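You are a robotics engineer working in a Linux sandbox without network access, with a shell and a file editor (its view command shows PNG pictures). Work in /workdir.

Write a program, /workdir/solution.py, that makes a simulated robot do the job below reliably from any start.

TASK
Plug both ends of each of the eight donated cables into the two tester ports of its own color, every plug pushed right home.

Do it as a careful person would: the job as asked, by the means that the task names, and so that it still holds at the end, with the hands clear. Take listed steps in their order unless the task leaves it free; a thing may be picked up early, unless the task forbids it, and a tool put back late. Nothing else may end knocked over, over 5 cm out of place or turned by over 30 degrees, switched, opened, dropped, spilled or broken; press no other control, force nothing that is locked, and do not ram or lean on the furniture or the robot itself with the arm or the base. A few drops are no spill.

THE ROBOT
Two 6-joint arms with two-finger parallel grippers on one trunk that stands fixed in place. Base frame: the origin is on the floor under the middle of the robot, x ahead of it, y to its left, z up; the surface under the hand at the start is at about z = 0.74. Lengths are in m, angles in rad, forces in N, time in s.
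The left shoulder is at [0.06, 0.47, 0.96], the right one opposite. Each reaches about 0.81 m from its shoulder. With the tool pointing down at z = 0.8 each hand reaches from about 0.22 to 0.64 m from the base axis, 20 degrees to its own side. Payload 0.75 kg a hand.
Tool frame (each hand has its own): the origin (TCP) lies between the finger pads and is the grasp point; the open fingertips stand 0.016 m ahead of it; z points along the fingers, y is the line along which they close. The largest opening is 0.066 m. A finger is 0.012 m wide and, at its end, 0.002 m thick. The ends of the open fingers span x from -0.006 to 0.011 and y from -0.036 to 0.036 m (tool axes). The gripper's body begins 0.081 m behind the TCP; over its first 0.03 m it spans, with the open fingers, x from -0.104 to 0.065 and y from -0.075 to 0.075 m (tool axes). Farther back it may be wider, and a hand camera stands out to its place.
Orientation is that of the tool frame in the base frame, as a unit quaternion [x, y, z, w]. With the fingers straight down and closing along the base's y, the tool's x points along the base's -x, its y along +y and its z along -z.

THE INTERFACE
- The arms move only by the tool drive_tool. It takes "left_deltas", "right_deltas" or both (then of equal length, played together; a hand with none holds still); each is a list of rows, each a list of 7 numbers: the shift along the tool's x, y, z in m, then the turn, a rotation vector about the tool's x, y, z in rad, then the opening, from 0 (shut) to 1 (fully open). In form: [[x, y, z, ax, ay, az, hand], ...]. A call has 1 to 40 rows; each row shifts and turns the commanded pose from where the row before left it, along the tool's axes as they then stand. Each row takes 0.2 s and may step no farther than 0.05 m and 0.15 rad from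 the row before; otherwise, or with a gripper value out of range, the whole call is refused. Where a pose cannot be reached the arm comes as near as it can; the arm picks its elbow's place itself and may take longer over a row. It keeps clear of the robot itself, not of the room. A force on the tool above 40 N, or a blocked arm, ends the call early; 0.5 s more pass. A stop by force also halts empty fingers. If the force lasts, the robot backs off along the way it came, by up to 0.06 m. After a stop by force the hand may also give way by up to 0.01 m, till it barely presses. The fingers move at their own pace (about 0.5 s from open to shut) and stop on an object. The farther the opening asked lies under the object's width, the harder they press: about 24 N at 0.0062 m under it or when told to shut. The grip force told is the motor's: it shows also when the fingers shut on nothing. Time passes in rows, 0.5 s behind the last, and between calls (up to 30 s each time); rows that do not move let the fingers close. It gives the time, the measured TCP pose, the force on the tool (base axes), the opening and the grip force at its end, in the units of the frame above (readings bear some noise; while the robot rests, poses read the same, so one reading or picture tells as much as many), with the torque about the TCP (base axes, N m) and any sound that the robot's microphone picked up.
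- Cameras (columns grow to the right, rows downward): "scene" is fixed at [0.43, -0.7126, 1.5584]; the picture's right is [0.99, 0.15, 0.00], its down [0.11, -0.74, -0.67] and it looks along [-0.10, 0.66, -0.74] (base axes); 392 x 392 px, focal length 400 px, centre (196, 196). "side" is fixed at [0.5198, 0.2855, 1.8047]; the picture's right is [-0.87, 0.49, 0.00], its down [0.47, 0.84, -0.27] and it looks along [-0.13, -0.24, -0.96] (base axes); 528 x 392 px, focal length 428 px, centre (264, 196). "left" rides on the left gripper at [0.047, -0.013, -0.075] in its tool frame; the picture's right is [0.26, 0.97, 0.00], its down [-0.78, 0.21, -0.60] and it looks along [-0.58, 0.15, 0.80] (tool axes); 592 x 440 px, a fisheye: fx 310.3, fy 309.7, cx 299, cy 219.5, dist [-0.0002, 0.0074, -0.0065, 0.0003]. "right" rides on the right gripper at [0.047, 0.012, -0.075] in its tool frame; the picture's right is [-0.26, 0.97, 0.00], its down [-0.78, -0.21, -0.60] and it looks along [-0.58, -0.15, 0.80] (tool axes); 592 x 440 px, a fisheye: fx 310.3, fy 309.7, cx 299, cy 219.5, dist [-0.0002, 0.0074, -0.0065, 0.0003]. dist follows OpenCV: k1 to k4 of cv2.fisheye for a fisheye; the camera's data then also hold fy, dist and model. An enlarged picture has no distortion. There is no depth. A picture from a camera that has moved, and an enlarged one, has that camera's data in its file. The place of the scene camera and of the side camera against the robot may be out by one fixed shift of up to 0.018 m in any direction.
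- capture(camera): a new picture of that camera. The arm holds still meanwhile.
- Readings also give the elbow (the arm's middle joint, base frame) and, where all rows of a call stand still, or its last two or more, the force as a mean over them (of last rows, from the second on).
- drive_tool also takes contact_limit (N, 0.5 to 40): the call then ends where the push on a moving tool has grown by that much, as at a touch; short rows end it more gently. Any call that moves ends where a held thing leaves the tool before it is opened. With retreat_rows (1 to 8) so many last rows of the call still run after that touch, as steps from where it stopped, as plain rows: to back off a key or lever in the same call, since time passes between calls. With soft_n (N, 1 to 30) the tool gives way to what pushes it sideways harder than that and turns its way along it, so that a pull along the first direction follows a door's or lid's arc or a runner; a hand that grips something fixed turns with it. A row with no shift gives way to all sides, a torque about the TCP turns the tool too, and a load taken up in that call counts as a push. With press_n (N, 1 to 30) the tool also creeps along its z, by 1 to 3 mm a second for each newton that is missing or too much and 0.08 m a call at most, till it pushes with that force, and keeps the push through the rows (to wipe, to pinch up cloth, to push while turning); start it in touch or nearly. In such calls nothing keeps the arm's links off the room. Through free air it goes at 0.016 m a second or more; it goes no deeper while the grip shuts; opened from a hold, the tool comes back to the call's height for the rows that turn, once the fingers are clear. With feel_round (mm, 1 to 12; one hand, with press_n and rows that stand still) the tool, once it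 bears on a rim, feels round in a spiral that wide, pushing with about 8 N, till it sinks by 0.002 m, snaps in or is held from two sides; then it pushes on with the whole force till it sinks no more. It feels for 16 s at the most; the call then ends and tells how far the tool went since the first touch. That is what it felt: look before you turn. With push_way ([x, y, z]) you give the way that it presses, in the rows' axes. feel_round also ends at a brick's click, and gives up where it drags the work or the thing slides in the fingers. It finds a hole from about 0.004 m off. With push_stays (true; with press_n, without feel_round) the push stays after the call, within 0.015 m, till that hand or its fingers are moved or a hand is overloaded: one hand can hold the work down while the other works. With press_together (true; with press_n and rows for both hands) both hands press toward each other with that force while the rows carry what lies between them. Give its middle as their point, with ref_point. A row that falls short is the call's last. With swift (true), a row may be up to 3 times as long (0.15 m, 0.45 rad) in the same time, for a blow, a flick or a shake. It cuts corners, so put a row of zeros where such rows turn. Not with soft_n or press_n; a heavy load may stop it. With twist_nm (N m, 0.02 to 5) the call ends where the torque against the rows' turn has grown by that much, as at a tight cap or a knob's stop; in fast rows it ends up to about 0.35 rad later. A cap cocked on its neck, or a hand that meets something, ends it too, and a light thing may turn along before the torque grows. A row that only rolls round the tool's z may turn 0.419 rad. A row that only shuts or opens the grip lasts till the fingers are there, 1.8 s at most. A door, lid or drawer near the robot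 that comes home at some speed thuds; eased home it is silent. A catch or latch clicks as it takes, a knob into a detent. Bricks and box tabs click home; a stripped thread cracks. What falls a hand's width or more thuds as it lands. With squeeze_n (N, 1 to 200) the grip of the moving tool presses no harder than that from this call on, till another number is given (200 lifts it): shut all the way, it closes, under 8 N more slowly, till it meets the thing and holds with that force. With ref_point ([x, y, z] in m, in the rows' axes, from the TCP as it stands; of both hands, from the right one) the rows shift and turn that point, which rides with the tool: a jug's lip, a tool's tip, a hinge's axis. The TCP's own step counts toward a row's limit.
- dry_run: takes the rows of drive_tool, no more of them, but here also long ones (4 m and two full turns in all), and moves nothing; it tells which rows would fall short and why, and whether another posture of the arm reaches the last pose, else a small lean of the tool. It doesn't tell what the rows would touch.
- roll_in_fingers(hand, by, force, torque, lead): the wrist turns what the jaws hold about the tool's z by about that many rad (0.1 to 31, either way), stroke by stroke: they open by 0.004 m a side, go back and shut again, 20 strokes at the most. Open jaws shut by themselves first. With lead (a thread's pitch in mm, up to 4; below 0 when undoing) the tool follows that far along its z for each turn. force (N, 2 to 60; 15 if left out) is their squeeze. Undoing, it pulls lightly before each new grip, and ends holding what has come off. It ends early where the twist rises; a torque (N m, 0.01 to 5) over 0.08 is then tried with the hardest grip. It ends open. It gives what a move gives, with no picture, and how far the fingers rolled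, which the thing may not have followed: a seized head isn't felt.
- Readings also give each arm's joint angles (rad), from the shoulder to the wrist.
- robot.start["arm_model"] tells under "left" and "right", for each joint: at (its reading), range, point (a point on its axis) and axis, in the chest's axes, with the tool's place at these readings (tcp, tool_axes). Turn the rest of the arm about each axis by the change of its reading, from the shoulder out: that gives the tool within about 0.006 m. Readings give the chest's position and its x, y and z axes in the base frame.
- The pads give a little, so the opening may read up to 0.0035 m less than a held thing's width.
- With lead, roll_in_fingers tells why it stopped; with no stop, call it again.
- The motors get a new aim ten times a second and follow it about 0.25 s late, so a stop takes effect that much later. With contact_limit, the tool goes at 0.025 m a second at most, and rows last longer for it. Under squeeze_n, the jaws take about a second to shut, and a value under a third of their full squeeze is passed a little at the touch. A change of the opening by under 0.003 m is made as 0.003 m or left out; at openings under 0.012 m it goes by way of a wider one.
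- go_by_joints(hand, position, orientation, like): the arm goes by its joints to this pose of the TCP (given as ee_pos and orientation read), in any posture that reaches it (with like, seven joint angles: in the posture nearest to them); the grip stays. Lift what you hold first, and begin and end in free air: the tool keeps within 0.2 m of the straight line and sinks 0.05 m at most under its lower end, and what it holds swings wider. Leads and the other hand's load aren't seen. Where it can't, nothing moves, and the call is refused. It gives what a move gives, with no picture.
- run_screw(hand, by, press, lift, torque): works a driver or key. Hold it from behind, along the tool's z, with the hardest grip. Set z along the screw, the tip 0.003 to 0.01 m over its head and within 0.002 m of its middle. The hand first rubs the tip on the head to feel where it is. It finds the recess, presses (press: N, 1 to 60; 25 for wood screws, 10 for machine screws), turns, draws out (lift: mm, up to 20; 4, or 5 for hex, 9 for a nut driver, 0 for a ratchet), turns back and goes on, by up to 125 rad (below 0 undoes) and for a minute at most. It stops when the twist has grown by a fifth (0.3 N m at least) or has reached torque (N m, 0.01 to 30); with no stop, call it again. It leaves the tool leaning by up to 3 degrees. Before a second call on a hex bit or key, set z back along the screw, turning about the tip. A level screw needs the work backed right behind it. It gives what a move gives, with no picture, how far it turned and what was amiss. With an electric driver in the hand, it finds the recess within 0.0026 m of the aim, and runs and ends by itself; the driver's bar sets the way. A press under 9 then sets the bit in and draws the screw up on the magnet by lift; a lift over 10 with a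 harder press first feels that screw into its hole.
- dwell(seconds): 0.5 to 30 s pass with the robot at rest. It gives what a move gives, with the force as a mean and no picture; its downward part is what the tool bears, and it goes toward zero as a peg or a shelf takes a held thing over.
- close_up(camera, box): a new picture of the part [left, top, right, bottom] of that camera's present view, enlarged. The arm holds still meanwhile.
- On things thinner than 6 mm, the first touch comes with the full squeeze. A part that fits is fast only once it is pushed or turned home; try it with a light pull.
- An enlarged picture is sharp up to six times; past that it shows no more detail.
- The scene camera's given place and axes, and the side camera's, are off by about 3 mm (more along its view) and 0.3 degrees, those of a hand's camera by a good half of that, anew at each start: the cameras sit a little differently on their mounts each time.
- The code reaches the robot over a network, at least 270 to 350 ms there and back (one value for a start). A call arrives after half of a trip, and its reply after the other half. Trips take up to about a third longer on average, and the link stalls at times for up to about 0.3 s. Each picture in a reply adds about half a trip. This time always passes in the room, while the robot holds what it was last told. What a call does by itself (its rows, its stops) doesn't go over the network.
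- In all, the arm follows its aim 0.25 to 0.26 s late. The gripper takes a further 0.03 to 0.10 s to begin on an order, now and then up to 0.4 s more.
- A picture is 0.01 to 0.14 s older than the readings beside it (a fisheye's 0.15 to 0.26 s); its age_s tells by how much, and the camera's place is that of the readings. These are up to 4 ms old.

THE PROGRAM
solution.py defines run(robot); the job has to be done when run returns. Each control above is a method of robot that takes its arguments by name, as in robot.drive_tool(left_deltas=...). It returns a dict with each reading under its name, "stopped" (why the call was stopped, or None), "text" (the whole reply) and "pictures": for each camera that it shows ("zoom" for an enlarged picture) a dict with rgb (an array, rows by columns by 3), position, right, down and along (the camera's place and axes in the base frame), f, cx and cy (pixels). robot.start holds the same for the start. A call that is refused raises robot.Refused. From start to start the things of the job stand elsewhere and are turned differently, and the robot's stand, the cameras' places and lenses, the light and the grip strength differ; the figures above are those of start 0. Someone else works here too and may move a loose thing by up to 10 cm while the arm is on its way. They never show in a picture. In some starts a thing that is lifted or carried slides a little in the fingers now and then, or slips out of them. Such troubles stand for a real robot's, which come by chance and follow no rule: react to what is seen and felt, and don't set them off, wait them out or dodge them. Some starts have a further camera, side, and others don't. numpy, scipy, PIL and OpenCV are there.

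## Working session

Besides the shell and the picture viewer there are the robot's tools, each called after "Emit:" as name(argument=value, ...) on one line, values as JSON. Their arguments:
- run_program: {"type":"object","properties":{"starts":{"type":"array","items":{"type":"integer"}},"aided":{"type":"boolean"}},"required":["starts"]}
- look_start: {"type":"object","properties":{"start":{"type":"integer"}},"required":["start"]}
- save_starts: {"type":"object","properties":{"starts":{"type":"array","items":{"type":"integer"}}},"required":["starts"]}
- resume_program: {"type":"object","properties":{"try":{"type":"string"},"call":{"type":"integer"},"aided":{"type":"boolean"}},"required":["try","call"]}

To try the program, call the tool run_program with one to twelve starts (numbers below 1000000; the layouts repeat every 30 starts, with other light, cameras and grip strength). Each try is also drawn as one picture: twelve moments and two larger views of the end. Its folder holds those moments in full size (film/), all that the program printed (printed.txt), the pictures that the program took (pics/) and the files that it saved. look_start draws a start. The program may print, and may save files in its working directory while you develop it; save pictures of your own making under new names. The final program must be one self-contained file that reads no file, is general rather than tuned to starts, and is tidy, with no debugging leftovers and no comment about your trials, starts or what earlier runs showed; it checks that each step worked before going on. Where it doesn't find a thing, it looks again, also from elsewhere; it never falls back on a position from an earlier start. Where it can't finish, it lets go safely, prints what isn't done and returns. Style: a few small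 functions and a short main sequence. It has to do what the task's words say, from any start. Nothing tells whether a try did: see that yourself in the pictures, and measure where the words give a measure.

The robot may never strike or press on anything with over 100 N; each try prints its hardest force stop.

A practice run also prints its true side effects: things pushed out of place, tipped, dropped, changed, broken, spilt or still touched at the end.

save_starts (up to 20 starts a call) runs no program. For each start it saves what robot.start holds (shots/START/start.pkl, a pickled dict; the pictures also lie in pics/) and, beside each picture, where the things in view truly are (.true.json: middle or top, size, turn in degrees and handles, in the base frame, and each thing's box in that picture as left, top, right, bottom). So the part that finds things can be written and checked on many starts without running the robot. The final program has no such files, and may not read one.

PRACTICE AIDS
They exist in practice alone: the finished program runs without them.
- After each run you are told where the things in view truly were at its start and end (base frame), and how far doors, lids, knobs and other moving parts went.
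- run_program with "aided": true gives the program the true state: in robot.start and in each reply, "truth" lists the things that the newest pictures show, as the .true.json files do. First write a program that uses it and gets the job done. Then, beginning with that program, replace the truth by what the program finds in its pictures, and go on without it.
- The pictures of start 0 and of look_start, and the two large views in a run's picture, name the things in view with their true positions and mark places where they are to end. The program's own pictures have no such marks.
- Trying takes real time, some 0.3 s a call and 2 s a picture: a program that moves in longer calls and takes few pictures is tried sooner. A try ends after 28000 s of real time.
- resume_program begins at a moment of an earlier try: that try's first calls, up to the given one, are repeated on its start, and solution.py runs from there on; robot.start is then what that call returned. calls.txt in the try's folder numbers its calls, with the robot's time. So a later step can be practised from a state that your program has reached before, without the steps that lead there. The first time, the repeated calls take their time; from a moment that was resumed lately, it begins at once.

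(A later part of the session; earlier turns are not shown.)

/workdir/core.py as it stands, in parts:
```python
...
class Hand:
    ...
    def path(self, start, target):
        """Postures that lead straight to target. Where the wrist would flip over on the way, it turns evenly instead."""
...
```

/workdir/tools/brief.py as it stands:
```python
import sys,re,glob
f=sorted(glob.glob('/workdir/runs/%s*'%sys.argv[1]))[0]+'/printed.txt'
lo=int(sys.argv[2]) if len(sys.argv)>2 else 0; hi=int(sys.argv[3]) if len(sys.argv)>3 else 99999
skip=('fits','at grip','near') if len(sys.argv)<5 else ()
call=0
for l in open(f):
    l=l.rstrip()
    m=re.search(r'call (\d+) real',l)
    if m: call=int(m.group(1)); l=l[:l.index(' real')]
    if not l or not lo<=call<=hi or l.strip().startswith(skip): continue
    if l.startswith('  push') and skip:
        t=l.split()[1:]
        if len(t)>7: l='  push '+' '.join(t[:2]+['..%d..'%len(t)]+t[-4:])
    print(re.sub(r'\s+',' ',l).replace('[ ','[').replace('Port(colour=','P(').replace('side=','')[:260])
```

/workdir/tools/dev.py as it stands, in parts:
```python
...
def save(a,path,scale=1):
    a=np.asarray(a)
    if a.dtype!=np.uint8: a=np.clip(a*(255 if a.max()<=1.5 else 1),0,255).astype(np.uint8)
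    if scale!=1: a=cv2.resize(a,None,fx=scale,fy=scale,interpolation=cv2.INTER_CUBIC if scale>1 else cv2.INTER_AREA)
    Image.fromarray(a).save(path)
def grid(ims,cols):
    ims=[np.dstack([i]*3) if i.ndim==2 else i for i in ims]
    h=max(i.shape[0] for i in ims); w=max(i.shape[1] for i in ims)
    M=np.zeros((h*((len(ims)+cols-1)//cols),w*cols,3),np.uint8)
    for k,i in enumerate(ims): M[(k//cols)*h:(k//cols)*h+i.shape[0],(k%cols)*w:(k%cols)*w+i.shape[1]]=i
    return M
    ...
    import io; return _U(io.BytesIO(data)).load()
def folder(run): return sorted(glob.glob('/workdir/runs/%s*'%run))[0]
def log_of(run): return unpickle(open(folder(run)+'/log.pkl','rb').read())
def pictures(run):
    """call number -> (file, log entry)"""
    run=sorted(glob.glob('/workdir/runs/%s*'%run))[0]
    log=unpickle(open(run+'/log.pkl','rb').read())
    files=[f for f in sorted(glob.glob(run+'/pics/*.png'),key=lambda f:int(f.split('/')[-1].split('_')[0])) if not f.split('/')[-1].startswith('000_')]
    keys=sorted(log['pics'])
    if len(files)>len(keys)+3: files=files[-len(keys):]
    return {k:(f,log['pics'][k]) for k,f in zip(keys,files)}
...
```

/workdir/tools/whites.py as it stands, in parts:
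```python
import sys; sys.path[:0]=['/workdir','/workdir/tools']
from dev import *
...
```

Emit:
run_program(starts=[96,126,69,99,104,134,116,146,63,93,117,72])

```text
start 96: the program ran to its end; ended at 1741 s after 1053 calls; force stops 0; side effects: none; picture: runs/033_start96/film.png
truly, at the start (base frame, m): red cable middle [0.329, 0.136, 0.744]; red plug middle [0.423, 0.173, 0.745], turned -74.0 degrees; red plug middle [0.428, 0.128, 0.745], turned -74.0 degrees; blue cable middle [0.25, 0.178, 0.743]; blue plug middle [0.345, 0.201, 0.747], turned -90.0 degrees; blue plug middle [0.352, 0.156, 0.747], turned -90.0 degrees; yellow cable middle [0.314, 0.061, 0.743]; yellow plug middle [0.413, 0.083, 0.746], turned -90.0 degrees; yellow plug middle [0.408, 0.038, 0.746], turned -90.0 degrees; green cable middle [0.343, -0.157, 0.744]; green plug middle [0.439, -0.134, 0.746], turned -89.0 degrees; green plug middle [0.443, -0.178, 0.746], turned -90.0 degrees; orange cable middle [0.295, -0.012, 0.743]; orange plug middle [0.406, 0.003, 0.747], turned -94.0 degrees; orange plug middle [0.397, -0.042, 0.747], turned -94.0 degrees; white cable middle [0.289, -0.206, 0.743]
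truly, at the end (base frame, m): red cable middle [0.386, 0.254, 0.77]; red plug middle [0.48, 0.268, 0.791], turned -90.0 degrees; red plug middle [0.479, 0.222, 0.791], turned -90.0 degrees; blue cable middle [0.387, 0.158, 0.773]; blue plug middle [0.482, 0.177, 0.792], turned -90.0 degrees; blue plug middle [0.482, 0.132, 0.792], turned -90.0 degrees; yellow cable middle [0.388, 0.064, 0.775]; yellow plug middle [0.483, 0.088, 0.792], turned -90.0 degrees; yellow plug middle [0.483, 0.043, 0.792], turned -91.0 degrees; green cable middle [0.386, -0.028, 0.77]; green plug middle [0.48, -0.003, 0.792], turned -90.0 degrees; green plug middle [0.48, -0.047, 0.792], turned -90.0 degrees; orange cable middle [0.392, -0.1, 0.777]; orange plug middle [0.489, -0.137, 0.792], turned -86.0 degrees; orange plug middle [0.491, -0.093, 0.792], turned -90.0 degrees; white cable middle [0.434, -0.161, 0.795]

start 126: the program ran to its end; ended at 1830 s after 1138 calls; force stops 0; side effects: none; picture: runs/033_start126/film.png
truly, at the start (base frame, m): red cable middle [0.329, 0.136, 0.744]; red plug middle [0.423, 0.173, 0.745], turned -74.0 degrees; red plug middle [0.428, 0.128, 0.745], turned -74.0 degrees; blue cable middle [0.25, 0.178, 0.743]; blue plug middle [0.345, 0.201, 0.747], turned -90.0 degrees; blue plug middle [0.352, 0.156, 0.747], turned -90.0 degrees; yellow cable middle [0.314, 0.061, 0.743]; yellow plug middle [0.413, 0.083, 0.746], turned -90.0 degrees; yellow plug middle [0.408, 0.038, 0.746], turned -90.0 degrees; green cable middle [0.343, -0.157, 0.744]; green plug middle [0.439, -0.134, 0.746], turned -89.0 degrees; green plug middle [0.443, -0.178, 0.746], turned -90.0 degrees; orange cable middle [0.295, -0.012, 0.743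]; orange plug middle [0.406, 0.003, 0.747], turned -94.0 degrees; orange plug middle [0.397, -0.042, 0.747], turned -94.0 degrees; white cable middle [0.289, -0.206, 0.743]
truly, at the end (base frame, m): red cable middle [0.386, 0.254, 0.772]; red plug middle [0.48, 0.267, 0.792], turned -90.0 degrees; red plug middle [0.479, 0.222, 0.792], turned -90.0 degrees; blue cable middle [0.387, 0.158, 0.773]; blue plug middle [0.482, 0.177, 0.792], turned -90.0 degrees; blue plug middle [0.482, 0.133, 0.792], turned -90.0 degrees; yellow cable middle [0.388, 0.063, 0.776]; yellow plug middle [0.482, 0.088, 0.792], turned -90.0 degrees; yellow plug middle [0.483, 0.043, 0.792], turned -90.0 degrees; green cable middle [0.386, -0.03, 0.771]; green plug middle [0.48, -0.003, 0.792], turned -90.0 degrees; green plug middle [0.48, -0.048, 0.792], turned -90.0 degrees; orange cable middle [0.39, -0.128, 0.769]; orange plug middle [0.49, -0.092, 0.792], turned -90.0 degrees; orange plug middle [0.491, -0.138, 0.792], turned -90.0 degrees; white cable middle [0.4, -0.222, 0.769]

start 69: the program ran to its end; ended at 1964 s after 1182 calls; force stops 0; side effects: none; picture: runs/033_start69/film.png
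truly, at the start (base frame, m): red cable middle [0.35, 0.209, 0.743]; red plug middle [0.43, 0.277, 0.745], turned -59.0 degrees; red plug middle [0.433, 0.249, 0.745], turned -51.0 degrees; blue cable middle [0.418, 0.46, 0.743]; blue plug middle [0.511, 0.431, 0.747], turned -121.0 degrees; blue plug middle [0.493, 0.389, 0.747], turned -121.0 degrees; yellow cable middle [0.359, 0.154, 0.752]; yellow plug middle [0.464, 0.16, 0.748], turned 103.0 degrees; yellow plug middle [0.44, 0.146, 0.746], turned 68.0 degrees; green cable middle [0.351, -0.017, 0.745]; green plug middle [0.447, 0.011, 0.746], turned -87.0 degrees; green plug middle [0.448, -0.024, 0.746], turned -82.0 degrees; orange cable middle [0.341, 0.043, 0.745]; orange plug middle [0.426, 0.109, 0.747], turned -68.0 degrees; orange plug middle [0.451, 0.064, 0.747], turned -69.0 degrees; white cable middle [0.37, -0.077, 0.744]
truly, at the end (base frame, m): red cable middle [0.435, 0.343, 0.771]; red plug middle [0.53, 0.367, 0.792], turned -90.0 degrees; red plug middle [0.529, 0.322, 0.792], turned -90.0 degrees; blue cable middle [0.438, 0.253, 0.768]; blue plug middle [0.531, 0.278, 0.792], turned -90.0 degrees; blue plug middle [0.532, 0.232, 0.792], turned -90.0 degrees; yellow cable middle [0.441, 0.171, 0.787]; yellow plug middle [0.532, 0.187, 0.792], turned 90.0 degrees; yellow plug middle [0.533, 0.142, 0.792], turned 89.0 degrees; green cable middle [0.436, 0.066, 0.771]; green plug middle [0.529, 0.096, 0.792], turned -86.0 degrees; green plug middle [0.53, 0.053, 0.792], turned -90.0 degrees; orange cable middle [0.439, -0.027, 0.771]; orange plug middle [0.54, 0.008, 0.792], turned -91.0 degrees; orange plug middle [0.541, -0.038, 0.792], turned -90.0 degrees; white cable middle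 [0.442, -0.096, 0.768]

start 99: the program ran to its end; ended at 1729 s after 1030 calls; force stops 0; side effects: none; picture: runs/033_start99/film.png
truly, at the start (base frame, m): red cable middle [0.35, 0.209, 0.743]; red plug middle [0.43, 0.277, 0.745], turned -59.0 degrees; red plug middle [0.433, 0.249, 0.745], turned -51.0 degrees; blue cable middle [0.418, 0.46, 0.743]; blue plug middle [0.511, 0.431, 0.747], turned -121.0 degrees; blue plug middle [0.493, 0.389, 0.747], turned -121.0 degrees; yellow cable middle [0.359, 0.154, 0.752]; yellow plug middle [0.464, 0.16, 0.748], turned 103.0 degrees; yellow plug middle [0.44, 0.146, 0.746], turned 68.0 degrees; green cable middle [0.351, -0.017, 0.745]; green plug middle [0.447, 0.011, 0.746], turned -87.0 degrees; green plug middle [0.448, -0.024, 0.746], turned -82.0 degrees; orange cable middle [0.341, 0.043, 0.745]; orange plug middle [0.426, 0.109, 0.747], turned -68.0 degrees; orange plug middle [0.451, 0.064, 0.747], turned -69.0 degrees; white cable middle [0.37, -0.077, 0.744]
truly, at the end (base frame, m): red cable middle [0.436, 0.343, 0.768]; red plug middle [0.53, 0.368, 0.791], turned -90.0 degrees; red plug middle [0.529, 0.323, 0.791], turned -90.0 degrees; blue cable middle [0.439, 0.254, 0.768]; blue plug middle [0.532, 0.278, 0.792], turned -90.0 degrees; blue plug middle [0.532, 0.232, 0.792], turned -90.0 degrees; yellow cable middle [0.441, 0.163, 0.793]; yellow plug middle [0.533, 0.187, 0.792], turned 90.0 degrees; yellow plug middle [0.533, 0.142, 0.791], turned 90.0 degrees; green cable middle [0.436, 0.069, 0.772]; green plug middle [0.53, 0.098, 0.792], turned -90.0 degrees; green plug middle [0.53, 0.052, 0.792], turned -90.0 degrees; orange cable middle [0.439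, -0.027, 0.772]; orange plug middle [0.54, 0.008, 0.792], turned -91.0 degrees; orange plug middle [0.541, -0.038, 0.792], turned -90.0 degrees; white cable middle [0.445, -0.089, 0.768]

start 104: the program ran to its end; ended at 1899 s after 1150 calls; force stops 1, the hardest at 40 N; side effects: none; picture: runs/033_start104/film.png
truly, at the start (base frame, m): red cable middle [0.269, 0.193, 0.743]; red plug middle [0.372, 0.179, 0.745], turned -110.0 degrees; red plug middle [0.35, 0.139, 0.745], turned -110.0 degrees; blue cable middle [0.25, 0.299, 0.743]; blue plug middle [0.344, 0.271, 0.747], turned -119.0 degrees; blue plug middle [0.327, 0.229, 0.747], turned -119.0 degrees; yellow cable middle [0.349, 0.118, 0.743]; yellow plug middle [0.446, 0.153, 0.746], turned -107.0 degrees; yellow plug middle [0.427, 0.112, 0.746], turned -107.0 degrees; green cable middle [0.326, -0.115, 0.745]; green plug middle [0.424, -0.09, 0.746], turned -90.0 degrees; green plug middle [0.423, -0.133, 0.746], turned -86.0 degrees; orange cable middle [0.308, -0.005, 0.743]; orange plug middle [0.419, 0.005, 0.747], turned -96.0 degrees; orange plug middle [0.408, -0.039, 0.747], turned -96.0 degrees; white cable middle [0.348, -0.178, 0.744]
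truly, at the end (base frame, m): red cable middle [0.385, 0.244, 0.769]; red plug middle [0.48, 0.268, 0.792], turned -91.0 degrees; red plug middle [0.479, 0.223, 0.791], turned -90.0 degrees; blue cable middle [0.389, 0.15, 0.768]; blue plug middle [0.482, 0.178, 0.792], turned -90.0 degrees; blue plug middle [0.482, 0.132, 0.792], turned -89.0 degrees; yellow cable middle [0.408, 0.025, 0.776]; yellow plug middle [0.483, 0.088, 0.792], turned -90.0 degrees; yellow plug middle [0.482, 0.042, 0.792], turned -90.0 degrees; green cable middle [0.386, -0.031, 0.772]; green plug middle [0.48, -0.003, 0.792], turned -90.0 degrees; green plug middle [0.48, -0.048, 0.792], turned -89.0 degrees; orange cable middle [0.39, -0.128, 0.77]; orange plug middle [0.49, -0.092, 0.792], turned -90.0 degrees; orange plug middle [0.491, -0.138, 0.792], turned -90.0 degrees; white cable middle [0.401, -0.178, 0.769]

start 134: the program ran to its end; ended at 1593 s after 940 calls; force stops 2, the hardest at 40 N; side effects: none; picture: runs/033_start134/film.png
truly, at the start (base frame, m): red cable middle [0.269, 0.193, 0.743]; red plug middle [0.372, 0.179, 0.745], turned -110.0 degrees; red plug middle [0.35, 0.139, 0.745], turned -110.0 degrees; blue cable middle [0.25, 0.299, 0.743]; blue plug middle [0.344, 0.271, 0.747], turned -119.0 degrees; blue plug middle [0.327, 0.229, 0.747], turned -119.0 degrees; yellow cable middle [0.349, 0.118, 0.743]; yellow plug middle [0.446, 0.153, 0.746], turned -107.0 degrees; yellow plug middle [0.427, 0.112, 0.746], turned -107.0 degrees; green cable middle [0.326, -0.115, 0.745]; green plug middle [0.424, -0.09, 0.746], turned -90.0 degrees; green plug middle [0.423, -0.133, 0.746], turned -86.0 degrees; orange cable middle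 [0.308, -0.005, 0.743]; orange plug middle [0.419, 0.005, 0.747], turned -96.0 degrees; orange plug middle [0.408, -0.039, 0.747], turned -96.0 degrees; white cable middle [0.348, -0.178, 0.744]
truly, at the end (base frame, m): red cable middle [0.386, 0.243, 0.769]; red plug middle [0.48, 0.267, 0.792], turned -90.0 degrees; red plug middle [0.479, 0.222, 0.791], turned -90.0 degrees; blue cable middle [0.389, 0.15, 0.769]; blue plug middle [0.482, 0.177, 0.792], turned -90.0 degrees; blue plug middle [0.482, 0.132, 0.792], turned -89.0 degrees; yellow cable middle [0.41, 0.023, 0.775]; yellow plug middle [0.483, 0.088, 0.792], turned -90.0 degrees; yellow plug middle [0.483, 0.042, 0.792], turned -90.0 degrees; green cable middle [0.386, -0.031, 0.773]; green plug middle [0.48, -0.003, 0.792], turned -90.0 degrees; green plug middle [0.48, -0.048, 0.792], turned -89.0 degrees; orange cable middle [0.39, -0.125, 0.768]; orange plug middle [0.491, -0.092, 0.792], turned -90.0 degrees; orange plug middle [0.491, -0.138, 0.792], turned -90.0 degrees; white cable middle [0.392, -0.191, 0.773]

start 116: the program ran to its end; ended at 1583 s after 974 calls; force stops 0; side effects: none; picture: runs/033_start116/film.png
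truly, at the start (base frame, m): red cable middle [0.404, 0.231, 0.743]; red plug middle [0.494, 0.282, 0.745], turned -73.0 degrees; red plug middle [0.501, 0.237, 0.745], turned -73.0 degrees; blue cable middle [0.378, 0.393, 0.743]; blue plug middle [0.474, 0.413, 0.747], turned -91.0 degrees; blue plug middle [0.479, 0.368, 0.747], turned -91.0 degrees; yellow cable middle [0.354, 0.162, 0.743]; yellow plug middle [0.454, 0.184, 0.746], turned -90.0 degrees; yellow plug middle [0.448, 0.139, 0.746], turned -90.0 degrees; green cable middle [0.335, -0.051, 0.744]; green plug middle [0.408, 0.012, 0.746], turned -63.0 degrees; green plug middle [0.437, -0.024, 0.746], turned -64.0 degrees; orange cable middle [0.371, 0.092, 0.743]; orange plug middle [0.482, 0.106, 0.747], turned -94.0 degrees; orange plug middle [0.473, 0.061, 0.747], turned -94.0 degrees; white cable middle [0.326, -0.085, 0.744]
truly, at the end (base frame, m): red cable middle [0.435, 0.342, 0.771]; red plug middle [0.53, 0.368, 0.792], turned -90.0 degrees; red plug middle [0.529, 0.323, 0.792], turned -90.0 degrees; blue cable middle [0.437, 0.259, 0.772]; blue plug middle [0.532, 0.278, 0.792], turned -90.0 degrees; blue plug middle [0.532, 0.233, 0.792], turned -90.0 degrees; yellow cable middle [0.438, 0.168, 0.776]; yellow plug middle [0.532, 0.188, 0.792], turned -90.0 degrees; yellow plug middle [0.533, 0.143, 0.792], turned -90.0 degrees; green cable middle [0.437, 0.083, 0.768]; green plug middle [0.53, 0.098, 0.791], turned -90.0 degrees; green plug middle [0.53, 0.053, 0.792], turned -90.0 degrees; orange cable middle [0.438, -0.026, 0.773]; orange plug middle [0.541, 0.008, 0.792], turned -91.0 degrees; orange plug middle [0.54, -0.037, 0.792], turned -90.0 degrees; white cable middle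 [0.439, -0.102, 0.772]

start 146: the program ran to its end; ended at 1626 s after 966 calls; force stops 0; side effects: none; picture: runs/033_start146/film.png
truly, at the start (base frame, m): red cable middle [0.404, 0.231, 0.743]; red plug middle [0.494, 0.282, 0.745], turned -73.0 degrees; red plug middle [0.501, 0.237, 0.745], turned -73.0 degrees; blue cable middle [0.378, 0.392, 0.743]; blue plug middle [0.474, 0.413, 0.747], turned -91.0 degrees; blue plug middle [0.479, 0.368, 0.747], turned -91.0 degrees; yellow cable middle [0.354, 0.162, 0.743]; yellow plug middle [0.454, 0.183, 0.746], turned -90.0 degrees; yellow plug middle [0.448, 0.138, 0.746], turned -90.0 degrees; green cable middle [0.335, -0.051, 0.744]; green plug middle [0.408, 0.012, 0.746], turned -63.0 degrees; green plug middle [0.437, -0.024, 0.746], turned -64.0 degrees; orange cable middle [0.371, 0.092, 0.743]; orange plug middle [0.482, 0.106, 0.747], turned -94.0 degrees; orange plug middle [0.473, 0.061, 0.747], turned -94.0 degrees; white cable middle [0.326, -0.085, 0.744]
truly, at the end (base frame, m): red cable middle [0.435, 0.342, 0.77]; red plug middle [0.53, 0.367, 0.791], turned -90.0 degrees; red plug middle [0.529, 0.322, 0.792], turned -90.0 degrees; blue cable middle [0.437, 0.259, 0.772]; blue plug middle [0.532, 0.277, 0.792], turned -90.0 degrees; blue plug middle [0.532, 0.232, 0.792], turned -90.0 degrees; yellow cable middle [0.439, 0.167, 0.774]; yellow plug middle [0.533, 0.188, 0.792], turned -90.0 degrees; yellow plug middle [0.533, 0.143, 0.792], turned -90.0 degrees; green cable middle [0.437, 0.084, 0.769]; green plug middle [0.53, 0.097, 0.792], turned -90.0 degrees; green plug middle [0.53, 0.053, 0.792], turned -90.0 degrees; orange cable middle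 [0.439, -0.027, 0.771]; orange plug middle [0.541, 0.008, 0.792], turned -91.0 degrees; orange plug middle [0.54, -0.038, 0.792], turned -90.0 degrees; white cable middle [0.439, -0.1, 0.771]

start 63: the program ran to its end; ended at 1668 s after 1048 calls; force stops 0; side effects: none; picture: runs/033_start63/film.png
truly, at the start (base frame, m): red cable middle [0.329, 0.213, 0.743]; red plug middle [0.433, 0.222, 0.745], turned -97.0 degrees; red plug middle [0.42, 0.178, 0.745], turned -97.0 degrees; blue cable middle [0.345, 0.341, 0.743]; blue plug middle [0.441, 0.355, 0.747], turned -95.0 degrees; blue plug middle [0.443, 0.31, 0.747], turned -95.0 degrees; yellow cable middle [0.323, 0.098, 0.743]; yellow plug middle [0.417, 0.138, 0.746], turned -79.0 degrees; yellow plug middle [0.419, 0.093, 0.746], turned -79.0 degrees; green cable middle [0.285, -0.054, 0.743]; green plug middle [0.383, -0.058, 0.746], turned -106.0 degrees; green plug middle [0.375, -0.103, 0.746], turned -107.0 degrees; orange cable middle [0.27, 0.019, 0.743]; orange plug middle [0.379, 0.038, 0.747], turned -90.0 degrees; orange plug middle [0.373, -0.007, 0.747], turned -92.0 degrees; white cable middle [0.356, -0.161, 0.743]
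truly, at the end (base frame, m): red cable middle [0.385, 0.291, 0.771]; red plug middle [0.48, 0.317, 0.792], turned -90.0 degrees; red plug middle [0.479, 0.272, 0.792], turned -90.0 degrees; blue cable middle [0.387, 0.21, 0.772]; blue plug middle [0.482, 0.227, 0.792], turned -90.0 degrees; blue plug middle [0.482, 0.182, 0.792], turned -90.0 degrees; yellow cable middle [0.388, 0.114, 0.774]; yellow plug middle [0.483, 0.138, 0.792], turned -90.0 degrees; yellow plug middle [0.482, 0.092, 0.792], turned -89.0 degrees; green cable middle [0.386, 0.028, 0.77]; green plug middle [0.48, 0.047, 0.792], turned -90.0 degrees; green plug middle [0.48, 0.003, 0.791], turned -92.0 degrees; orange cable middle [0.39, -0.077, 0.768]; orange plug middle [0.49, -0.043, 0.792], turned -89.0 degrees; orange plug middle [0.491, -0.088, 0.792], turned -90.0 degrees; white cable middle [0.387, -0.154, 0.78]

start 93: the program ran to its end; ended at 1407 s after 901 calls; force stops 0; side effects: none; picture: runs/033_start93/film.png
truly, at the start (base frame, m): red cable middle [0.329, 0.213, 0.743]; red plug middle [0.433, 0.222, 0.745], turned -97.0 degrees; red plug middle [0.42, 0.178, 0.745], turned -97.0 degrees; blue cable middle [0.345, 0.341, 0.743]; blue plug middle [0.441, 0.355, 0.747], turned -95.0 degrees; blue plug middle [0.443, 0.31, 0.747], turned -95.0 degrees; yellow cable middle [0.323, 0.098, 0.743]; yellow plug middle [0.417, 0.138, 0.746], turned -79.0 degrees; yellow plug middle [0.419, 0.093, 0.746], turned -79.0 degrees; green cable middle [0.285, -0.054, 0.743]; green plug middle [0.383, -0.058, 0.746], turned -106.0 degrees; green plug middle [0.375, -0.103, 0.746], turned -107.0 degrees; orange cable middle [0.27, 0.019, 0.743]; orange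 plug middle [0.379, 0.038, 0.747], turned -90.0 degrees; orange plug middle [0.373, -0.007, 0.747], turned -92.0 degrees; white cable middle [0.356, -0.161, 0.743]
truly, at the end (base frame, m): red cable middle [0.385, 0.293, 0.769]; red plug middle [0.48, 0.317, 0.792], turned -90.0 degrees; red plug middle [0.478, 0.272, 0.791], turned -90.0 degrees; blue cable middle [0.387, 0.21, 0.771]; blue plug middle [0.482, 0.228, 0.792], turned -91.0 degrees; blue plug middle [0.482, 0.182, 0.791], turned -90.0 degrees; yellow cable middle [0.388, 0.114, 0.774]; yellow plug middle [0.483, 0.138, 0.792], turned -90.0 degrees; yellow plug middle [0.482, 0.092, 0.792], turned -89.0 degrees; green cable middle [0.385, 0.026, 0.772]; green plug middle [0.48, 0.047, 0.792], turned -90.0 degrees; green plug middle [0.48, 0.002, 0.792], turned -90.0 degrees; orange cable middle [0.39, -0.076, 0.768]; orange plug middle [0.49, -0.043, 0.792], turned -90.0 degrees; orange plug middle [0.49, -0.088, 0.792], turned -90.0 degrees; white cable middle [0.389, -0.152, 0.771]

start 117: the program ran to its end; ended at 1611 s after 978 calls; force stops 2, the hardest at 43 N; side effects: none; picture: runs/033_start117/film.png
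truly, at the start (base frame, m): red cable middle [0.252, 0.085, 0.743]; red plug middle [0.322, 0.161, 0.745], turned -55.0 degrees; red plug middle [0.342, 0.12, 0.745], turned -55.0 degrees; blue cable middle [0.274, 0.282, 0.743]; blue plug middle [0.371, 0.269, 0.747], turned -111.0 degrees; blue plug middle [0.361, 0.225, 0.747], turned -111.0 degrees; yellow cable middle [0.326, 0.104, 0.745]; yellow plug middle [0.423, 0.125, 0.746], turned -89.0 degrees; yellow plug middle [0.418, 0.079, 0.746], turned -89.0 degrees; green cable middle [0.338, -0.125, 0.743]; green plug middle [0.431, -0.094, 0.746], turned -86.0 degrees; green plug middle [0.44, -0.139, 0.746], turned -86.0 degrees; orange cable middle [0.324, -0.017, 0.743]; orange plug middle [0.435, -0.009, 0.747], turned -97.0 degrees; orange plug middle [0.423, -0.053, 0.747], turned -97.0 degrees; white cable middle [0.263, -0.193, 0.744]
truly, at the end (base frame, m): red cable middle [0.409, 0.202, 0.775]; red plug middle [0.48, 0.266, 0.791], turned -86.0 degrees; red plug middle [0.479, 0.222, 0.792], turned -90.0 degrees; blue cable middle [0.387, 0.151, 0.774]; blue plug middle [0.482, 0.178, 0.792], turned -90.0 degrees; blue plug middle [0.482, 0.132, 0.792], turned -90.0 degrees; yellow cable middle [0.401, 0.092, 0.773]; yellow plug middle [0.483, 0.088, 0.792], turned -91.0 degrees; yellow plug middle [0.483, 0.043, 0.792], turned -91.0 degrees; green cable middle [0.385, -0.023, 0.773]; green plug middle [0.48, -0.003, 0.792], turned -90.0 degrees; green plug middle [0.48, -0.048, 0.792], turned -90.0 degrees; orange cable middle [0.39, -0.127, 0.768]; orange plug middle [0.49, -0.092, 0.792], turned -90.0 degrees; orange plug middle [0.491, -0.138, 0.792], turned -90.0 degrees; white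 cable middle [0.388, -0.203, 0.775]

start 72: the program ran to its end; ended at 1776 s after 1071 calls; force stops 2, the hardest at 41 N; side effects: none; picture: runs/033_start72/film.png
truly, at the start (base frame, m): red cable middle [0.3, 0.134, 0.744]; red plug middle [0.364, 0.21, 0.745], turned -55.0 degrees; red plug middle [0.385, 0.184, 0.745], turned -49.0 degrees; blue cable middle [0.327, 0.382, 0.743]; blue plug middle [0.421, 0.356, 0.747], turned -119.0 degrees; blue plug middle [0.404, 0.313, 0.747], turned -119.0 degrees; yellow cable middle [0.322, 0.125, 0.746]; yellow plug middle [0.421, 0.14, 0.746], turned -90.0 degrees; yellow plug middle [0.416, 0.096, 0.746], turned -97.0 degrees; green cable middle [0.321, -0.082, 0.743]; green plug middle [0.408, -0.051, 0.746], turned -73.0 degrees; green plug middle [0.427, -0.093, 0.746], turned -73.0 degrees; orange cable middle [0.328, 0.03, 0.743]; orange plug middle [0.439, 0.045, 0.747], turned -93.0 degrees; orange plug middle [0.43, 0.001, 0.747], turned -93.0 degrees; white cable middle [0.254, -0.129, 0.744]
truly, at the end (base frame, m): red cable middle [0.42, 0.253, 0.788]; red plug middle [0.48, 0.318, 0.792], turned -91.0 degrees; red plug middle [0.479, 0.272, 0.791], turned -89.0 degrees; blue cable middle [0.387, 0.211, 0.772]; blue plug middle [0.482, 0.228, 0.792], turned -91.0 degrees; blue plug middle [0.482, 0.182, 0.792], turned -90.0 degrees; yellow cable middle [0.414, 0.156, 0.777]; yellow plug middle [0.483, 0.093, 0.792], turned -90.0 degrees; yellow plug middle [0.483, 0.137, 0.792], turned -89.0 degrees; green cable middle [0.388, 0.043, 0.773]; green plug middle [0.48, 0.048, 0.792], turned -90.0 degrees; green plug middle [0.48, 0.003, 0.792], turned -90.0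 degrees; orange cable middle [0.39, -0.076, 0.768]; orange plug middle [0.491, -0.042, 0.792], turned -90.0 degrees; orange plug middle [0.491, -0.088, 0.792], turned -90.0 degrees; white cable middle [0.389, -0.153, 0.775]
```

```bash
cd /workdir && python3 tools/sum.py 033; grep -c unhook runs/033*/printed.txt
```

```text
tart104 real 2035 ['cpu 71'] {'clear': 6, 'moves': 12, 'insert': 20, 'snap': 16, 'wait': 1, 'spread': 1, 'press': 2} OK
      gre@602:stopped in row 12 (right hand): th; whi@854:the fingers don't hold the plug by x4
tart116 real 1695 ['cpu 50'] {'clear': 4, 'moves': 5, 'insert': 17, 'snap': 16, 'spread': 1, 'wait': 1, 'press': 2} OK
      yel@265:the plug doesn't show in the finge
tart117 real 1744 ['cpu 62'] {'clear': 8, 'moves': 10, 'insert': 16, 'snap': 16, 'wait': 1, 'spread': 1, 'press': 2} OK
      
tart126 real 2024 ['cpu 65'] {'clear': 5, 'moves': 13, 'insert': 17, 'snap': 16, 'spread': 2, 'press': 1} OK
      whi@905:the arm fell short 
tart134 real 1729 ['cpu 62'] {'clear': 6, 'moves': 11, 'insert': 16, 'snap': 16, 'wait': 1, 'spread': 1} OK
      gre@553:stopped in row 12 (right hand): th; whi@697:stopped in row 26 (right hand): th
tart146 real 1790 ['cpu 51'] {'clear': 4, 'moves': 6, 'insert': 17, 'snap': 16, 'spread': 1, 'wait': 1, 'press': 1} OK
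      
start63 real 1725 ['cpu 57'] {'clear': 5, 'moves': 8, 'insert': 16, 'snap': 16, 'spread': 3, 'press': 5, 'wait': 1} OK
      
start69 real 2150 ['cpu 61'] {'clear': 4, 'moves': 10, 'insert': 18, 'snap': 16, 'press': 1, 'spread': 2} OK
      whi@710:the plug won't go in 
start72 real 1974 ['cpu 69'] {'clear': 6, 'moves': 13, 'insert': 16, 'snap': 16, 'spread': 2, 'wait': 1, 'press': 1} OK
      
start93 real 1524 ['cpu 50'] {'clear': 5, 'moves': 8, 'insert': 16, 'snap': 16, 'spread': 3, 'wait': 1} OK
      
start96 real 1954 ['cpu 66'] {'clear': 5, 'moves': 15, 'insert': 16, 'snap': 16, 'spread': 2} OK
      whi@778:the arm fell short ; ora@961:mirage
start99 real 1847 ['cpu 56'] {'clear': 4, 'moves': 8, 'insert': 16, 'snap': 16, 'press': 2, 'spread': 1} OK
      
Counter({"the fingers don't hold the plu": 4, 'stopped in row 12 (right hand)': 2, 'the arm fell short ': 2, "the plug doesn't show in the f": 1, 'stopped in row 26 (right hand)': 1, "the plug won't go in ": 1, 'mirage': 1})
runs/033_start104/printed.txt:1
runs/033_start116/printed.txt:0
runs/033_start117/printed.txt:0
runs/033_start126/printed.txt:1
runs/033_start134/printed.txt:1
runs/033_start146/printed.txt:0
runs/033_start63/printed.txt:0
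runs/033_start69/printed.txt:1
runs/033_start72/printed.txt:0
runs/033_start93/printed.txt:0
runs/033_start96/printed.txt:1
runs/033_start99/printed.txt:1
```

```bash
cd /workdir && for r in 96 126 69; do echo == $r; python3 tools/brief.py 033_start$r 0 2000 | awk '/^white/{f=1} /^red/{f=0} f' | grep -v '^ measure\|^ width' | cut -c1-170 | head -75; done
```

```text
== 96
white t=1102 call 691
 survey 2 whi(-96 -35 -59) whi(-166 -79 -67)
 unhook from green
 inspect USB-C [-167.2 -76.4 5.1 0. -0. -66.3] share 0.94
 to [-215. -420. 0.] right tilt -10 skew 0
 high [-215. -420. 300. 0. 0. 0.] [0. 2. -5.] width 12.8
white t=1149 call 711
 survey 4
 inspect USB-C [-259.2 -343.3 14.9 29.3 42.4 43.5] share 0.86
 to [-135. -110. 0.] right tilt 14 skew 0
white t=1190 call 730
 survey 2 whi(-139 -112 -15) whi(-270 -254 -67)
 inspect USB-C [-140.5 -111.7 5.1 -0. -0. -18.5] share 0.94
 insert P(5, 1) right effort 26 tilt 25 roll 0
 push -1.0,1.3,0.0@0/10 -0.5,1.4,-0.0@0/11 ..13.. 2.2,1.2,-0.3@12/24 4.1,1.3,0.1@12/17 6.1,1.0,0.2@11/18 SNAP
white t=1260 call 778
 survey 2 whi(-263 -261 -119)
 inspect USB-C [-261.7 -256.7 5.1 0. 0. -121.8] share 0.94
 to [-135. -160. 119.1] right tilt -29 skew 0
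 missed by 139 792
 SETBACK the arm fell short
white t=1303 call 796
 port 1 [0.1 0.6 -0.4 -0. -1.5 -1.5] share 0.29
 port -1 [-1.5 0.1 -0. 0. -0.1 -0.4] share 0.00
 survey 2 whi(-209 -240 -112)
 inspect USB-C [-209.6 -239.2 5.1 0. -0. -116.5] share 0.84
 insert P(5, -1) right effort 26 tilt 20 roll 0
 push -0.7,0.7,-0.5@0/10 -0.1,0.8,-0.7@1/10 ..10.. 3.0,0.9,-0.7@8/15 3.2,0.9,-0.7@9/17 5.8,0.7,-0.3@11/13 SNAP
white t=1383 call 844
 port 1 [0.2 0.7 -0.2 -0. -1. -2.5] share 0.32
 port -1 [0.2 0.3 -0.8 -0. -3.2 0.2] share 0.32
orange t=1385 call 847
 survey 6 ora(-226 100 7)
 inspect large jack [-229.7 99.7 7.4 -0. 0. 11.6] share 0.82
 to [-145. -70. 0.] right tilt -10 skew 0
 missed by 8 867
orange t=1448 call 875
 survey 2 ora(-144 -73 0) ora(-168 -39 45)
 inspect large jack [-171.5 -41.2 7.4 0. -0. 43.4] share 0.93
 insert P(4, 1) right effort 30 tilt 25 roll 12
 push 0.4,0.7,-0.3@0/9 0.9,0.9,-0.4@0/10 ..27.. 29.7,0.6,0.3@7/22 29.9,0.7,0.4@10/23 30.8,0.8,0.6@11/21 SNAP
orange t=1527 call 927
 survey 2 ora(-47 -93 -59)
 inspect large jack [-51.3 -88.2 11.3 10.2 10. -55.1] share 0.63
 to [-135. -70. 0.] right tilt 40 skew 0
orange t=1563 call 943
 survey 2 ora(-80 -112 -45)
 inspect large jack [-86.7 -108.5 9.6 -9.6 7.9 -37.7] share 0.55
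 inspect large jack [-86.1 -108.8 7.3 -0. 0. -38. ] share 0.62
 to [-135. -70. 0.] right tilt 14 skew 0
orange t=1596 call 961
 survey 2 ora(-147 11 119)
 inspect large jack [-150.8 14.1 7.4 0. 0. 113.8] share 0.28
 MIRAGE
orange t=1608 call 968
 survey 2 ora(-97 -119 -37)
 inspect large jack [-105.5 -112.7 10.7 4.6 9.7 -38.1] share 0.72
 insert P(4, -1) right effort 28 tilt 29 roll 0
 push 0.4,1.1,-0.3@0/5 0.3,0.9,-0.7@0/12 ..29.. 27.4,0.7,1.8@22/24 30.1,0.9,1.3@16/25 31.3,1.0,0.5@15/28 SNAP
orange t=1699 call 1023
 port 1 [0.4 0.4 0.3 -0. -0.2 -0.6] share 0.29
 port -1 [-0.8 0.6 -0.1 -0. -1.2 -0.6] share 0.24
white t=1729 call 1046
 port 1 [0.5 1.3 -0.3 0. -0.8 -4.3] share 0.32
 port -1 [0.2 -0.4 -0.1 0. -0.9 2.1] share 0.31
orange t=1733 call 1049
 port 1 [0.2 0.3 0.3 -0. -0.3 -0.3] share 0.29
 port -1 [-1.1 0.4 -0. -0. -1.1 -0.7] share 0.24
cpu 66
== 126
white t=1304 call 828
 survey 3 whi(-148 -99 -59) whi(-57 -31 -37)
 unhook from green
 inspect USB-C [-148.2 -98.5 5.1 -0. -0. -64.8] share 0.94
 to [-215. -420. 0.] right tilt -10 skew 0
 high [-215. -420. 300. 0. 0. 0.] [-0. 1. -4.] width 12.9
white t=1355 call 851
 missed by 8 852
 survey 6
 missed by 10 866
 inspect USB-C [-207. -423. 5.1 -0. -0. 74.1] share 0.93
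 insert P(5, 1) right effort 27 tilt 14 roll 0
 even path [-0.33 0.17 2.57 0.56 0.52 -2.16] [1.03 0.38 2.16 -0.48 0.53 1.41]
 push -1.0,0.8,-0.4@0/11 -0.4,1.1,-0.2@1/7 ..12.. 2.5,0.9,-0.4@8/22 2.7,0.9,-0.4@10/23 5.2,1.0,-0.4@12/20 SNAP
white t=1450 call 905
 survey 2 whi(-246 -322 -135)
 inspect USB-C [-246.3 -319.5 5.1 0. 0. -136.9] share 0.90
 to [-135. -160. 111.5] right tilt -29 skew 0
 missed by 116 918
 SETBACK the arm fell short
white t=1493 call 922
 port 1 [-0. -0. -0.2 -0. -1.4 0.6] share 0.36
 port -1 [-1.5 0.1 -0. 0. -0.1 -0.3] share 0.00
 survey 2 whi(-255 -151 -7)
 inspect USB-C [-258.1 -150.7 5.1 -0. -0. 174.8] share 0.85
 to [-135. -160. -92.6] right tilt -10 skew 0
white t=1526 call 940
 survey 2 whi(-264 -112 150)
 inspect USB-C [-259.6 -115.7 5.1 -0. -0. 152.2] share 0.94
 insert P(5, -1) right effort 26 tilt 20 roll 0
 push -0.8,0.3,-0.6@0/8 -0.7,0.3,-0.6@0/10 ..11.. 2.2,1.1,-0.8@10/18 2.7,1.0,-0.9@12/20 5.4,0.9,-0.7@13/21 SNAP
white t=1588 call 976
 port 1 [0.1 -0.3 0. 0. -0.8 1.7] share 0.36
 port -1 [0.1 0.3 -1. -0. -3.9 0.1] share 0.32
orange t=1590 call 979
 survey 2 ora(-207 83 7) ora(-203 67 22)
 inspect large jack [-205.7 65.9 7.4 -0. -0. 16.4] share 0.88
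 inspect large jack [-205.5 66. 7.4 0. -0. 16.4] share 0.88
 to [-135. -70. 0.] right tilt 7 skew 0
orange t=1624 call 998
 survey 2 ora(-133 -72 0) ora(-206 78 52)
 inspect large jack [-135.3 -72.2 7.4 0. -0. -0.7] share 0.93
 insert P(4, -1) right effort 28 tilt 29 roll 0
 push 0.5,-0.9,-0.6@0/9 1.4,0.1,-0.4@0/11 ..24.. 25.2,0.9,1.6@17/20 27.7,0.9,1.7@12/18 30.2,0.8,1.2@10/20 SNAP
orange t=1707 call 1057
 survey 2 ora(-198 76 97)
 inspect large jack [-200.2 74.2 7.4 -0. -0. 100. ] share 0.92
 insert P(4, 1) right effort 29 tilt 29 roll 0
 even path [0.97 0.63 1.66 0.65 0.6 -1.31] [1.24 0.51 1.89 -0.81 0.74 1.82]
 push 0.4,-0.1,0.6@0/9 1.4,0.8,-0.3@0/14 ..25.. 27.3,0.8,0.7@9/20 29.0,0.8,0.8@10/19 31.3,0.8,0.8@10/20 SNAP
orange t=1789 call 1108
 port 1 [-0.2 0.2 0.4 -0. -0.5 -0.4] share 0.30
 port -1 [0.9 0.1 0.1 -0. -0.9 0.3] share 0.28
white t=1819 call 1131
 port 1 [0.4 -0.3 -0. 0. -0.8 1.3] share 0.37
 port -1 [0.3 0.2 -1. -0. -4.1 -0.4] share 0.32
orange t=1822 call 1134
 port 1 [-0.4 0.3 0.4 -0. -0.3 -0.6] share 0.30
 port -1 [0.8 0.2 0.1 -0. -1.1 -0.1] share 0.28
cpu 65
== 69
white t=1040 call 660
 survey 2 ora(-212 40 15) whi(-114 -107 -67) whi(-69 -79 112)
 unhook from green
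 inspect USB-C [-115. -105.6 5.1 0. -0. -67.9] share 0.89
 to [-215. -420. 0.] right tilt 0 skew 0
 high [-215. -420. 300. 0. 0. 0.] [0. 1. -5.] width 12.9
white t=1095 call 682
 survey 6 ora(-215 38 7)
 inspect USB-C [-209.4 -418.3 5.2 0. -0. 3.2] share 0.74
 to [-135. -110. 0.] right tilt 0 skew 0
white t=1154 call 710
 survey 2 ora(-212 40 15) whi(-141 -115 0) whi(-248 -172 -105)
 inspect USB-C [-144.7 -114.4 5.1 0. 0. 4.3] share 0.89
 insert P(5, 1) right effort 31 tilt 45 roll 0
 push -0.3,0.4,-0.9@0/9 0.8,0.3,-0.1@0/12 ..16.. 1.0,1.5,-1.3@8/13w 0.9,1.2,-2.2@8/10w 1.0,1.2,-1.8@8/10w no
 push -0.3,0.8,-0.7@0/10 0.8,1.7,-1.9@0/10 ..16.. 1.0,1.9,-3.9@8/9w 0.9,1.7,-4.5@8/11w 0.9,1.2,-3.5@8/10w no
 push -0.3,-1.6,-2.1@0/7 0.8,-0.7,-0.2@0/13 ..16.. 1.3,1.5,-0.7@8/11w 1.1,1.2,-2.2@8/9w 1.1,0.6,-1.7@8/11w no
 push 0.4,0.6,0.3@0/11 0.8,1.0,0.0@0/14 ..15.. 1.3,0.6,-2.6@8/13w 1.2,1.2,-2.9@8/11w 1.3,1.4,-2.5@8/9w no
 push 0.3,0.9,-0.5@0/8 0.7,1.3,-0.8@0/13 ..10.. 0.6,3.7,-1.8@8/10w 0.7,3.2,-1.6@8/10w 0.8,4.2,-1.5@8/9w no
 SETBACK the plug won't go in
 missed by 8 871
white t=1457 call 871
 port 1 [-1.9 -0.1 -0. -0. -0. 0.3] share 0.00
 port -1 [-1.8 0. -0. 0. -0.1 -0.1] share 0.00
 survey 2 ora(-212 40 15) whi(-137 -124 -7) whi(-133 -158 -67)
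 inspect USB-C [-135.1 -155.4 5.1 -0. 0. -73.7] share 0.94
 insert P(5, -1) right effort 30 tilt 35 roll 0
 push 1.2,1.5,-0.1@0/2 2.8,0.6,-0.1@0/9 4.9,-0.3,-0.3@0/9 7.2,0.3,0.2@0/10 8.8,1.3,-1.5@0/9 no
white t=1518 call 911
 missed by 14 912
 port 1 [-1.9 -0.1 -0. -0. -0.1 0.3] share 0.00
 port -1 [-1.9 -0.2 0. 0. 0.2 0.7] share 0.00
 survey 2 ora(-212 39 15) whi(-20 -164 -7) whi(-41 -132 59)
 spread
 inspect USB-C [-42.3 -134.7 5.5 0.5 4.5 61.6] share 0.88
 to [-125. -80. 0.] right tilt 29 skew 45
white t=1549 call 929
 survey 2 ora(-212 40 15) whi(-106 -77 7) whi(-92 -90 -52)
 inspect USB-C [-110. -80.1 14.6 -3.7 5.2 2.1] share 0.73
 to [-145. -160. 0.] right tilt 40 skew 0
white t=1577 call 945
 survey 2 ora(-212 40 15) whi(-90 -94 -22) whi(-138 -158 -7)
 inspect USB-C [-140.8 -157.5 5.1 -0. 0. -11.8] share 0.94
 insert P(5, -1) right effort 29 tilt 45 roll 0
 push -1.3,1.1,-0.6@0/10 -1.1,1.2,-0.6@0/11 ..15.. 4.0,0.8,-0.1@11/14 4.4,0.9,-0.2@10/20 5.9,0.8,-0.1@12/21 SNAP
white t=1646 call 990
 survey 2 ora(-212 40 15) whi(-34 -71 7)
 inspect USB-C [-38.6 -72.5 5.1 -0. -0. 8. ] share 0.93
 insert P(5, 1) right effort 31 tilt 45 roll 0
 push -0.8,0.3,-0.6@0/14 -0.4,0.5,-0.7@0/15 ..13.. 2.2,0.9,-0.5@8/21 3.3,0.7,-0.4@10/15 4.6,0.5,-0.5@11/17 SNAP
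white t=1707 call 1029
 port 1 [0.2 0.5 -0.6 -0. -2.5 -1.3] share 0.30
 port -1 [0.7 0.4 -0.5 -0. -1.8 0. ] share 0.32
orange t=1709 call 1032
 survey 2 ora(-206 78 7) ora(-213 39 15)
 inspect large jack [-217.4 38.2 7.4 -0. -0. 10.4] share 0.92
 insert P(4, -1) right effort 35 tilt 45 roll 12
 push 0.1,0.4,-0.1@0/9 0.3,0.4,-0.2@0/14 ..27.. 26.5,0.8,0.7@13/25 27.5,0.8,0.7@15/24 29.2,0.7,0.7@16/22 SNAP
orange t=1808 call 1093
 survey 2 ora(-200 71 97)
 inspect large jack [-200. 68.6 7.4 -0. -0. 99. ] share 0.94
 insert P(4, 1) left effort 38 tilt 29 roll -24
 push 0.5,-0.3,1.6@0/6 2.9,-0.0,0.2@0/11 ..24.. 20.9,0.3,0.5@15/29 25.9,1.3,1.5@16/22 28.4,0.5,0.9@11/25 SNAP
orange t=1906 call 1149
 port 1 [-0.8 0.5 0.1 -0. -1.2 -1.3] share 0.28
 port -1 [0.4 0.2 0. -0. -1.2 0.2] share 0.26
white t=1946 call 1174
 port 1 [0.2 0.2 -0.5 -0. -2.5 -1.5] share 0.30
 port -1 [0.6 0.2 -0.4 -0. -1.9 0.4] share 0.32
orange t=1955 call 1178
 port 1 [-0.8 0.2 0.1 0. -1.2 -1.4] share 0.28
 port -1 [0.3 -0.2 0.1 0. -1.2 0.3] share 0.28
cpu 61
```

```bash
cd /workdir && cat > tools/ends.py <<'EOF'
"""usage: ends.py RUNPREFIX -> v/a.png: last scene picture of each try"""
import sys; sys.path[:0]=['/workdir','/workdir/tools']
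from dev import *
ims=[]
for run in sorted(glob.glob('/workdir/runs/%s*'%sys.argv[1])):
    fs=sorted(glob.glob(run+'/film/*'))
    if len(sys.argv)>3: print([f.split('/')[-1] for f in fs]); break
    f=[f for f in fs if 'scene' in f] or fs
    im=np.array(Image.open(f[-1]).convert('RGB'))
    cv2.putText(im,run.split('start')[-1],(3,15),0,0.5,(0,255,255),1); ims.append(im)
if ims: save(grid(ims,4),'v/a.png',float(sys.argv[2]) if len(sys.argv)>2 else 1)
EOF
python3 tools/ends.py 033 1 x; ls runs/033_start96
```

```text
['00_0s.png', '01_51s.png', '02_105s.png', '03_189s.png', '04_295s.png', '05_455s.png', '06_660s.png', '07_813s.png', '08_1002s.png', '09_1268s.png', '10_1564s.png', '11_1899s.png']
calls.txt
film
film.png
log.pkl
pics
printed.txt
solution.py
state_1023.z
state_1026.z
state_1030.z
state_1033.z
state_1036.z
state_1040.z
state_1043.z
state_1046.z
state_1049.z
state_125.z
state_128.z
state_143.z
state_185.z
state_22.z
state_235.z
state_238.z
state_254.z
state_299.z
state_340.z
state_343.z
state_360.z
state_375.z
state_38.z
state_420.z
state_457.z
state_460.z
state_475.z
state_515.z
state_552.z
state_555.z
state_572.z
state_589.z
state_629.z
state_644.z
state_688.z
state_691.z
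state_711.z
state_730.z
state_75.z
state_778.z
state_796.z
state_844.z
state_847.z
state_875.z
state_927.z
state_943.z
state_961.z
state_968.z
```

```bash
cd /workdir && cat > /tmp/t23.py <<'EOF'
import sys; sys.path[:0]=['/workdir','/workdir/tools']
from dev import *
ims=[]
for r in (96,126,69,99,104,134):
    P=pictures('033_start%d'%r)
    for k,(f,e) in P.items():
        if e['kind']=='scene':
            im=np.array(Image.open(f).convert('RGB')); im=cv2.resize(im,None,fx=1.3,fy=1.3,interpolation=cv2.INTER_CUBIC); cv2.putText(im,'%d %d'%(r,k),(3,15),0,0.5,(0,255,255),1); ims.append(im)
save(grid(ims,3),'v/a.png')
EOF
python3 /tmp/t23.py
```

```text
(no output)
```

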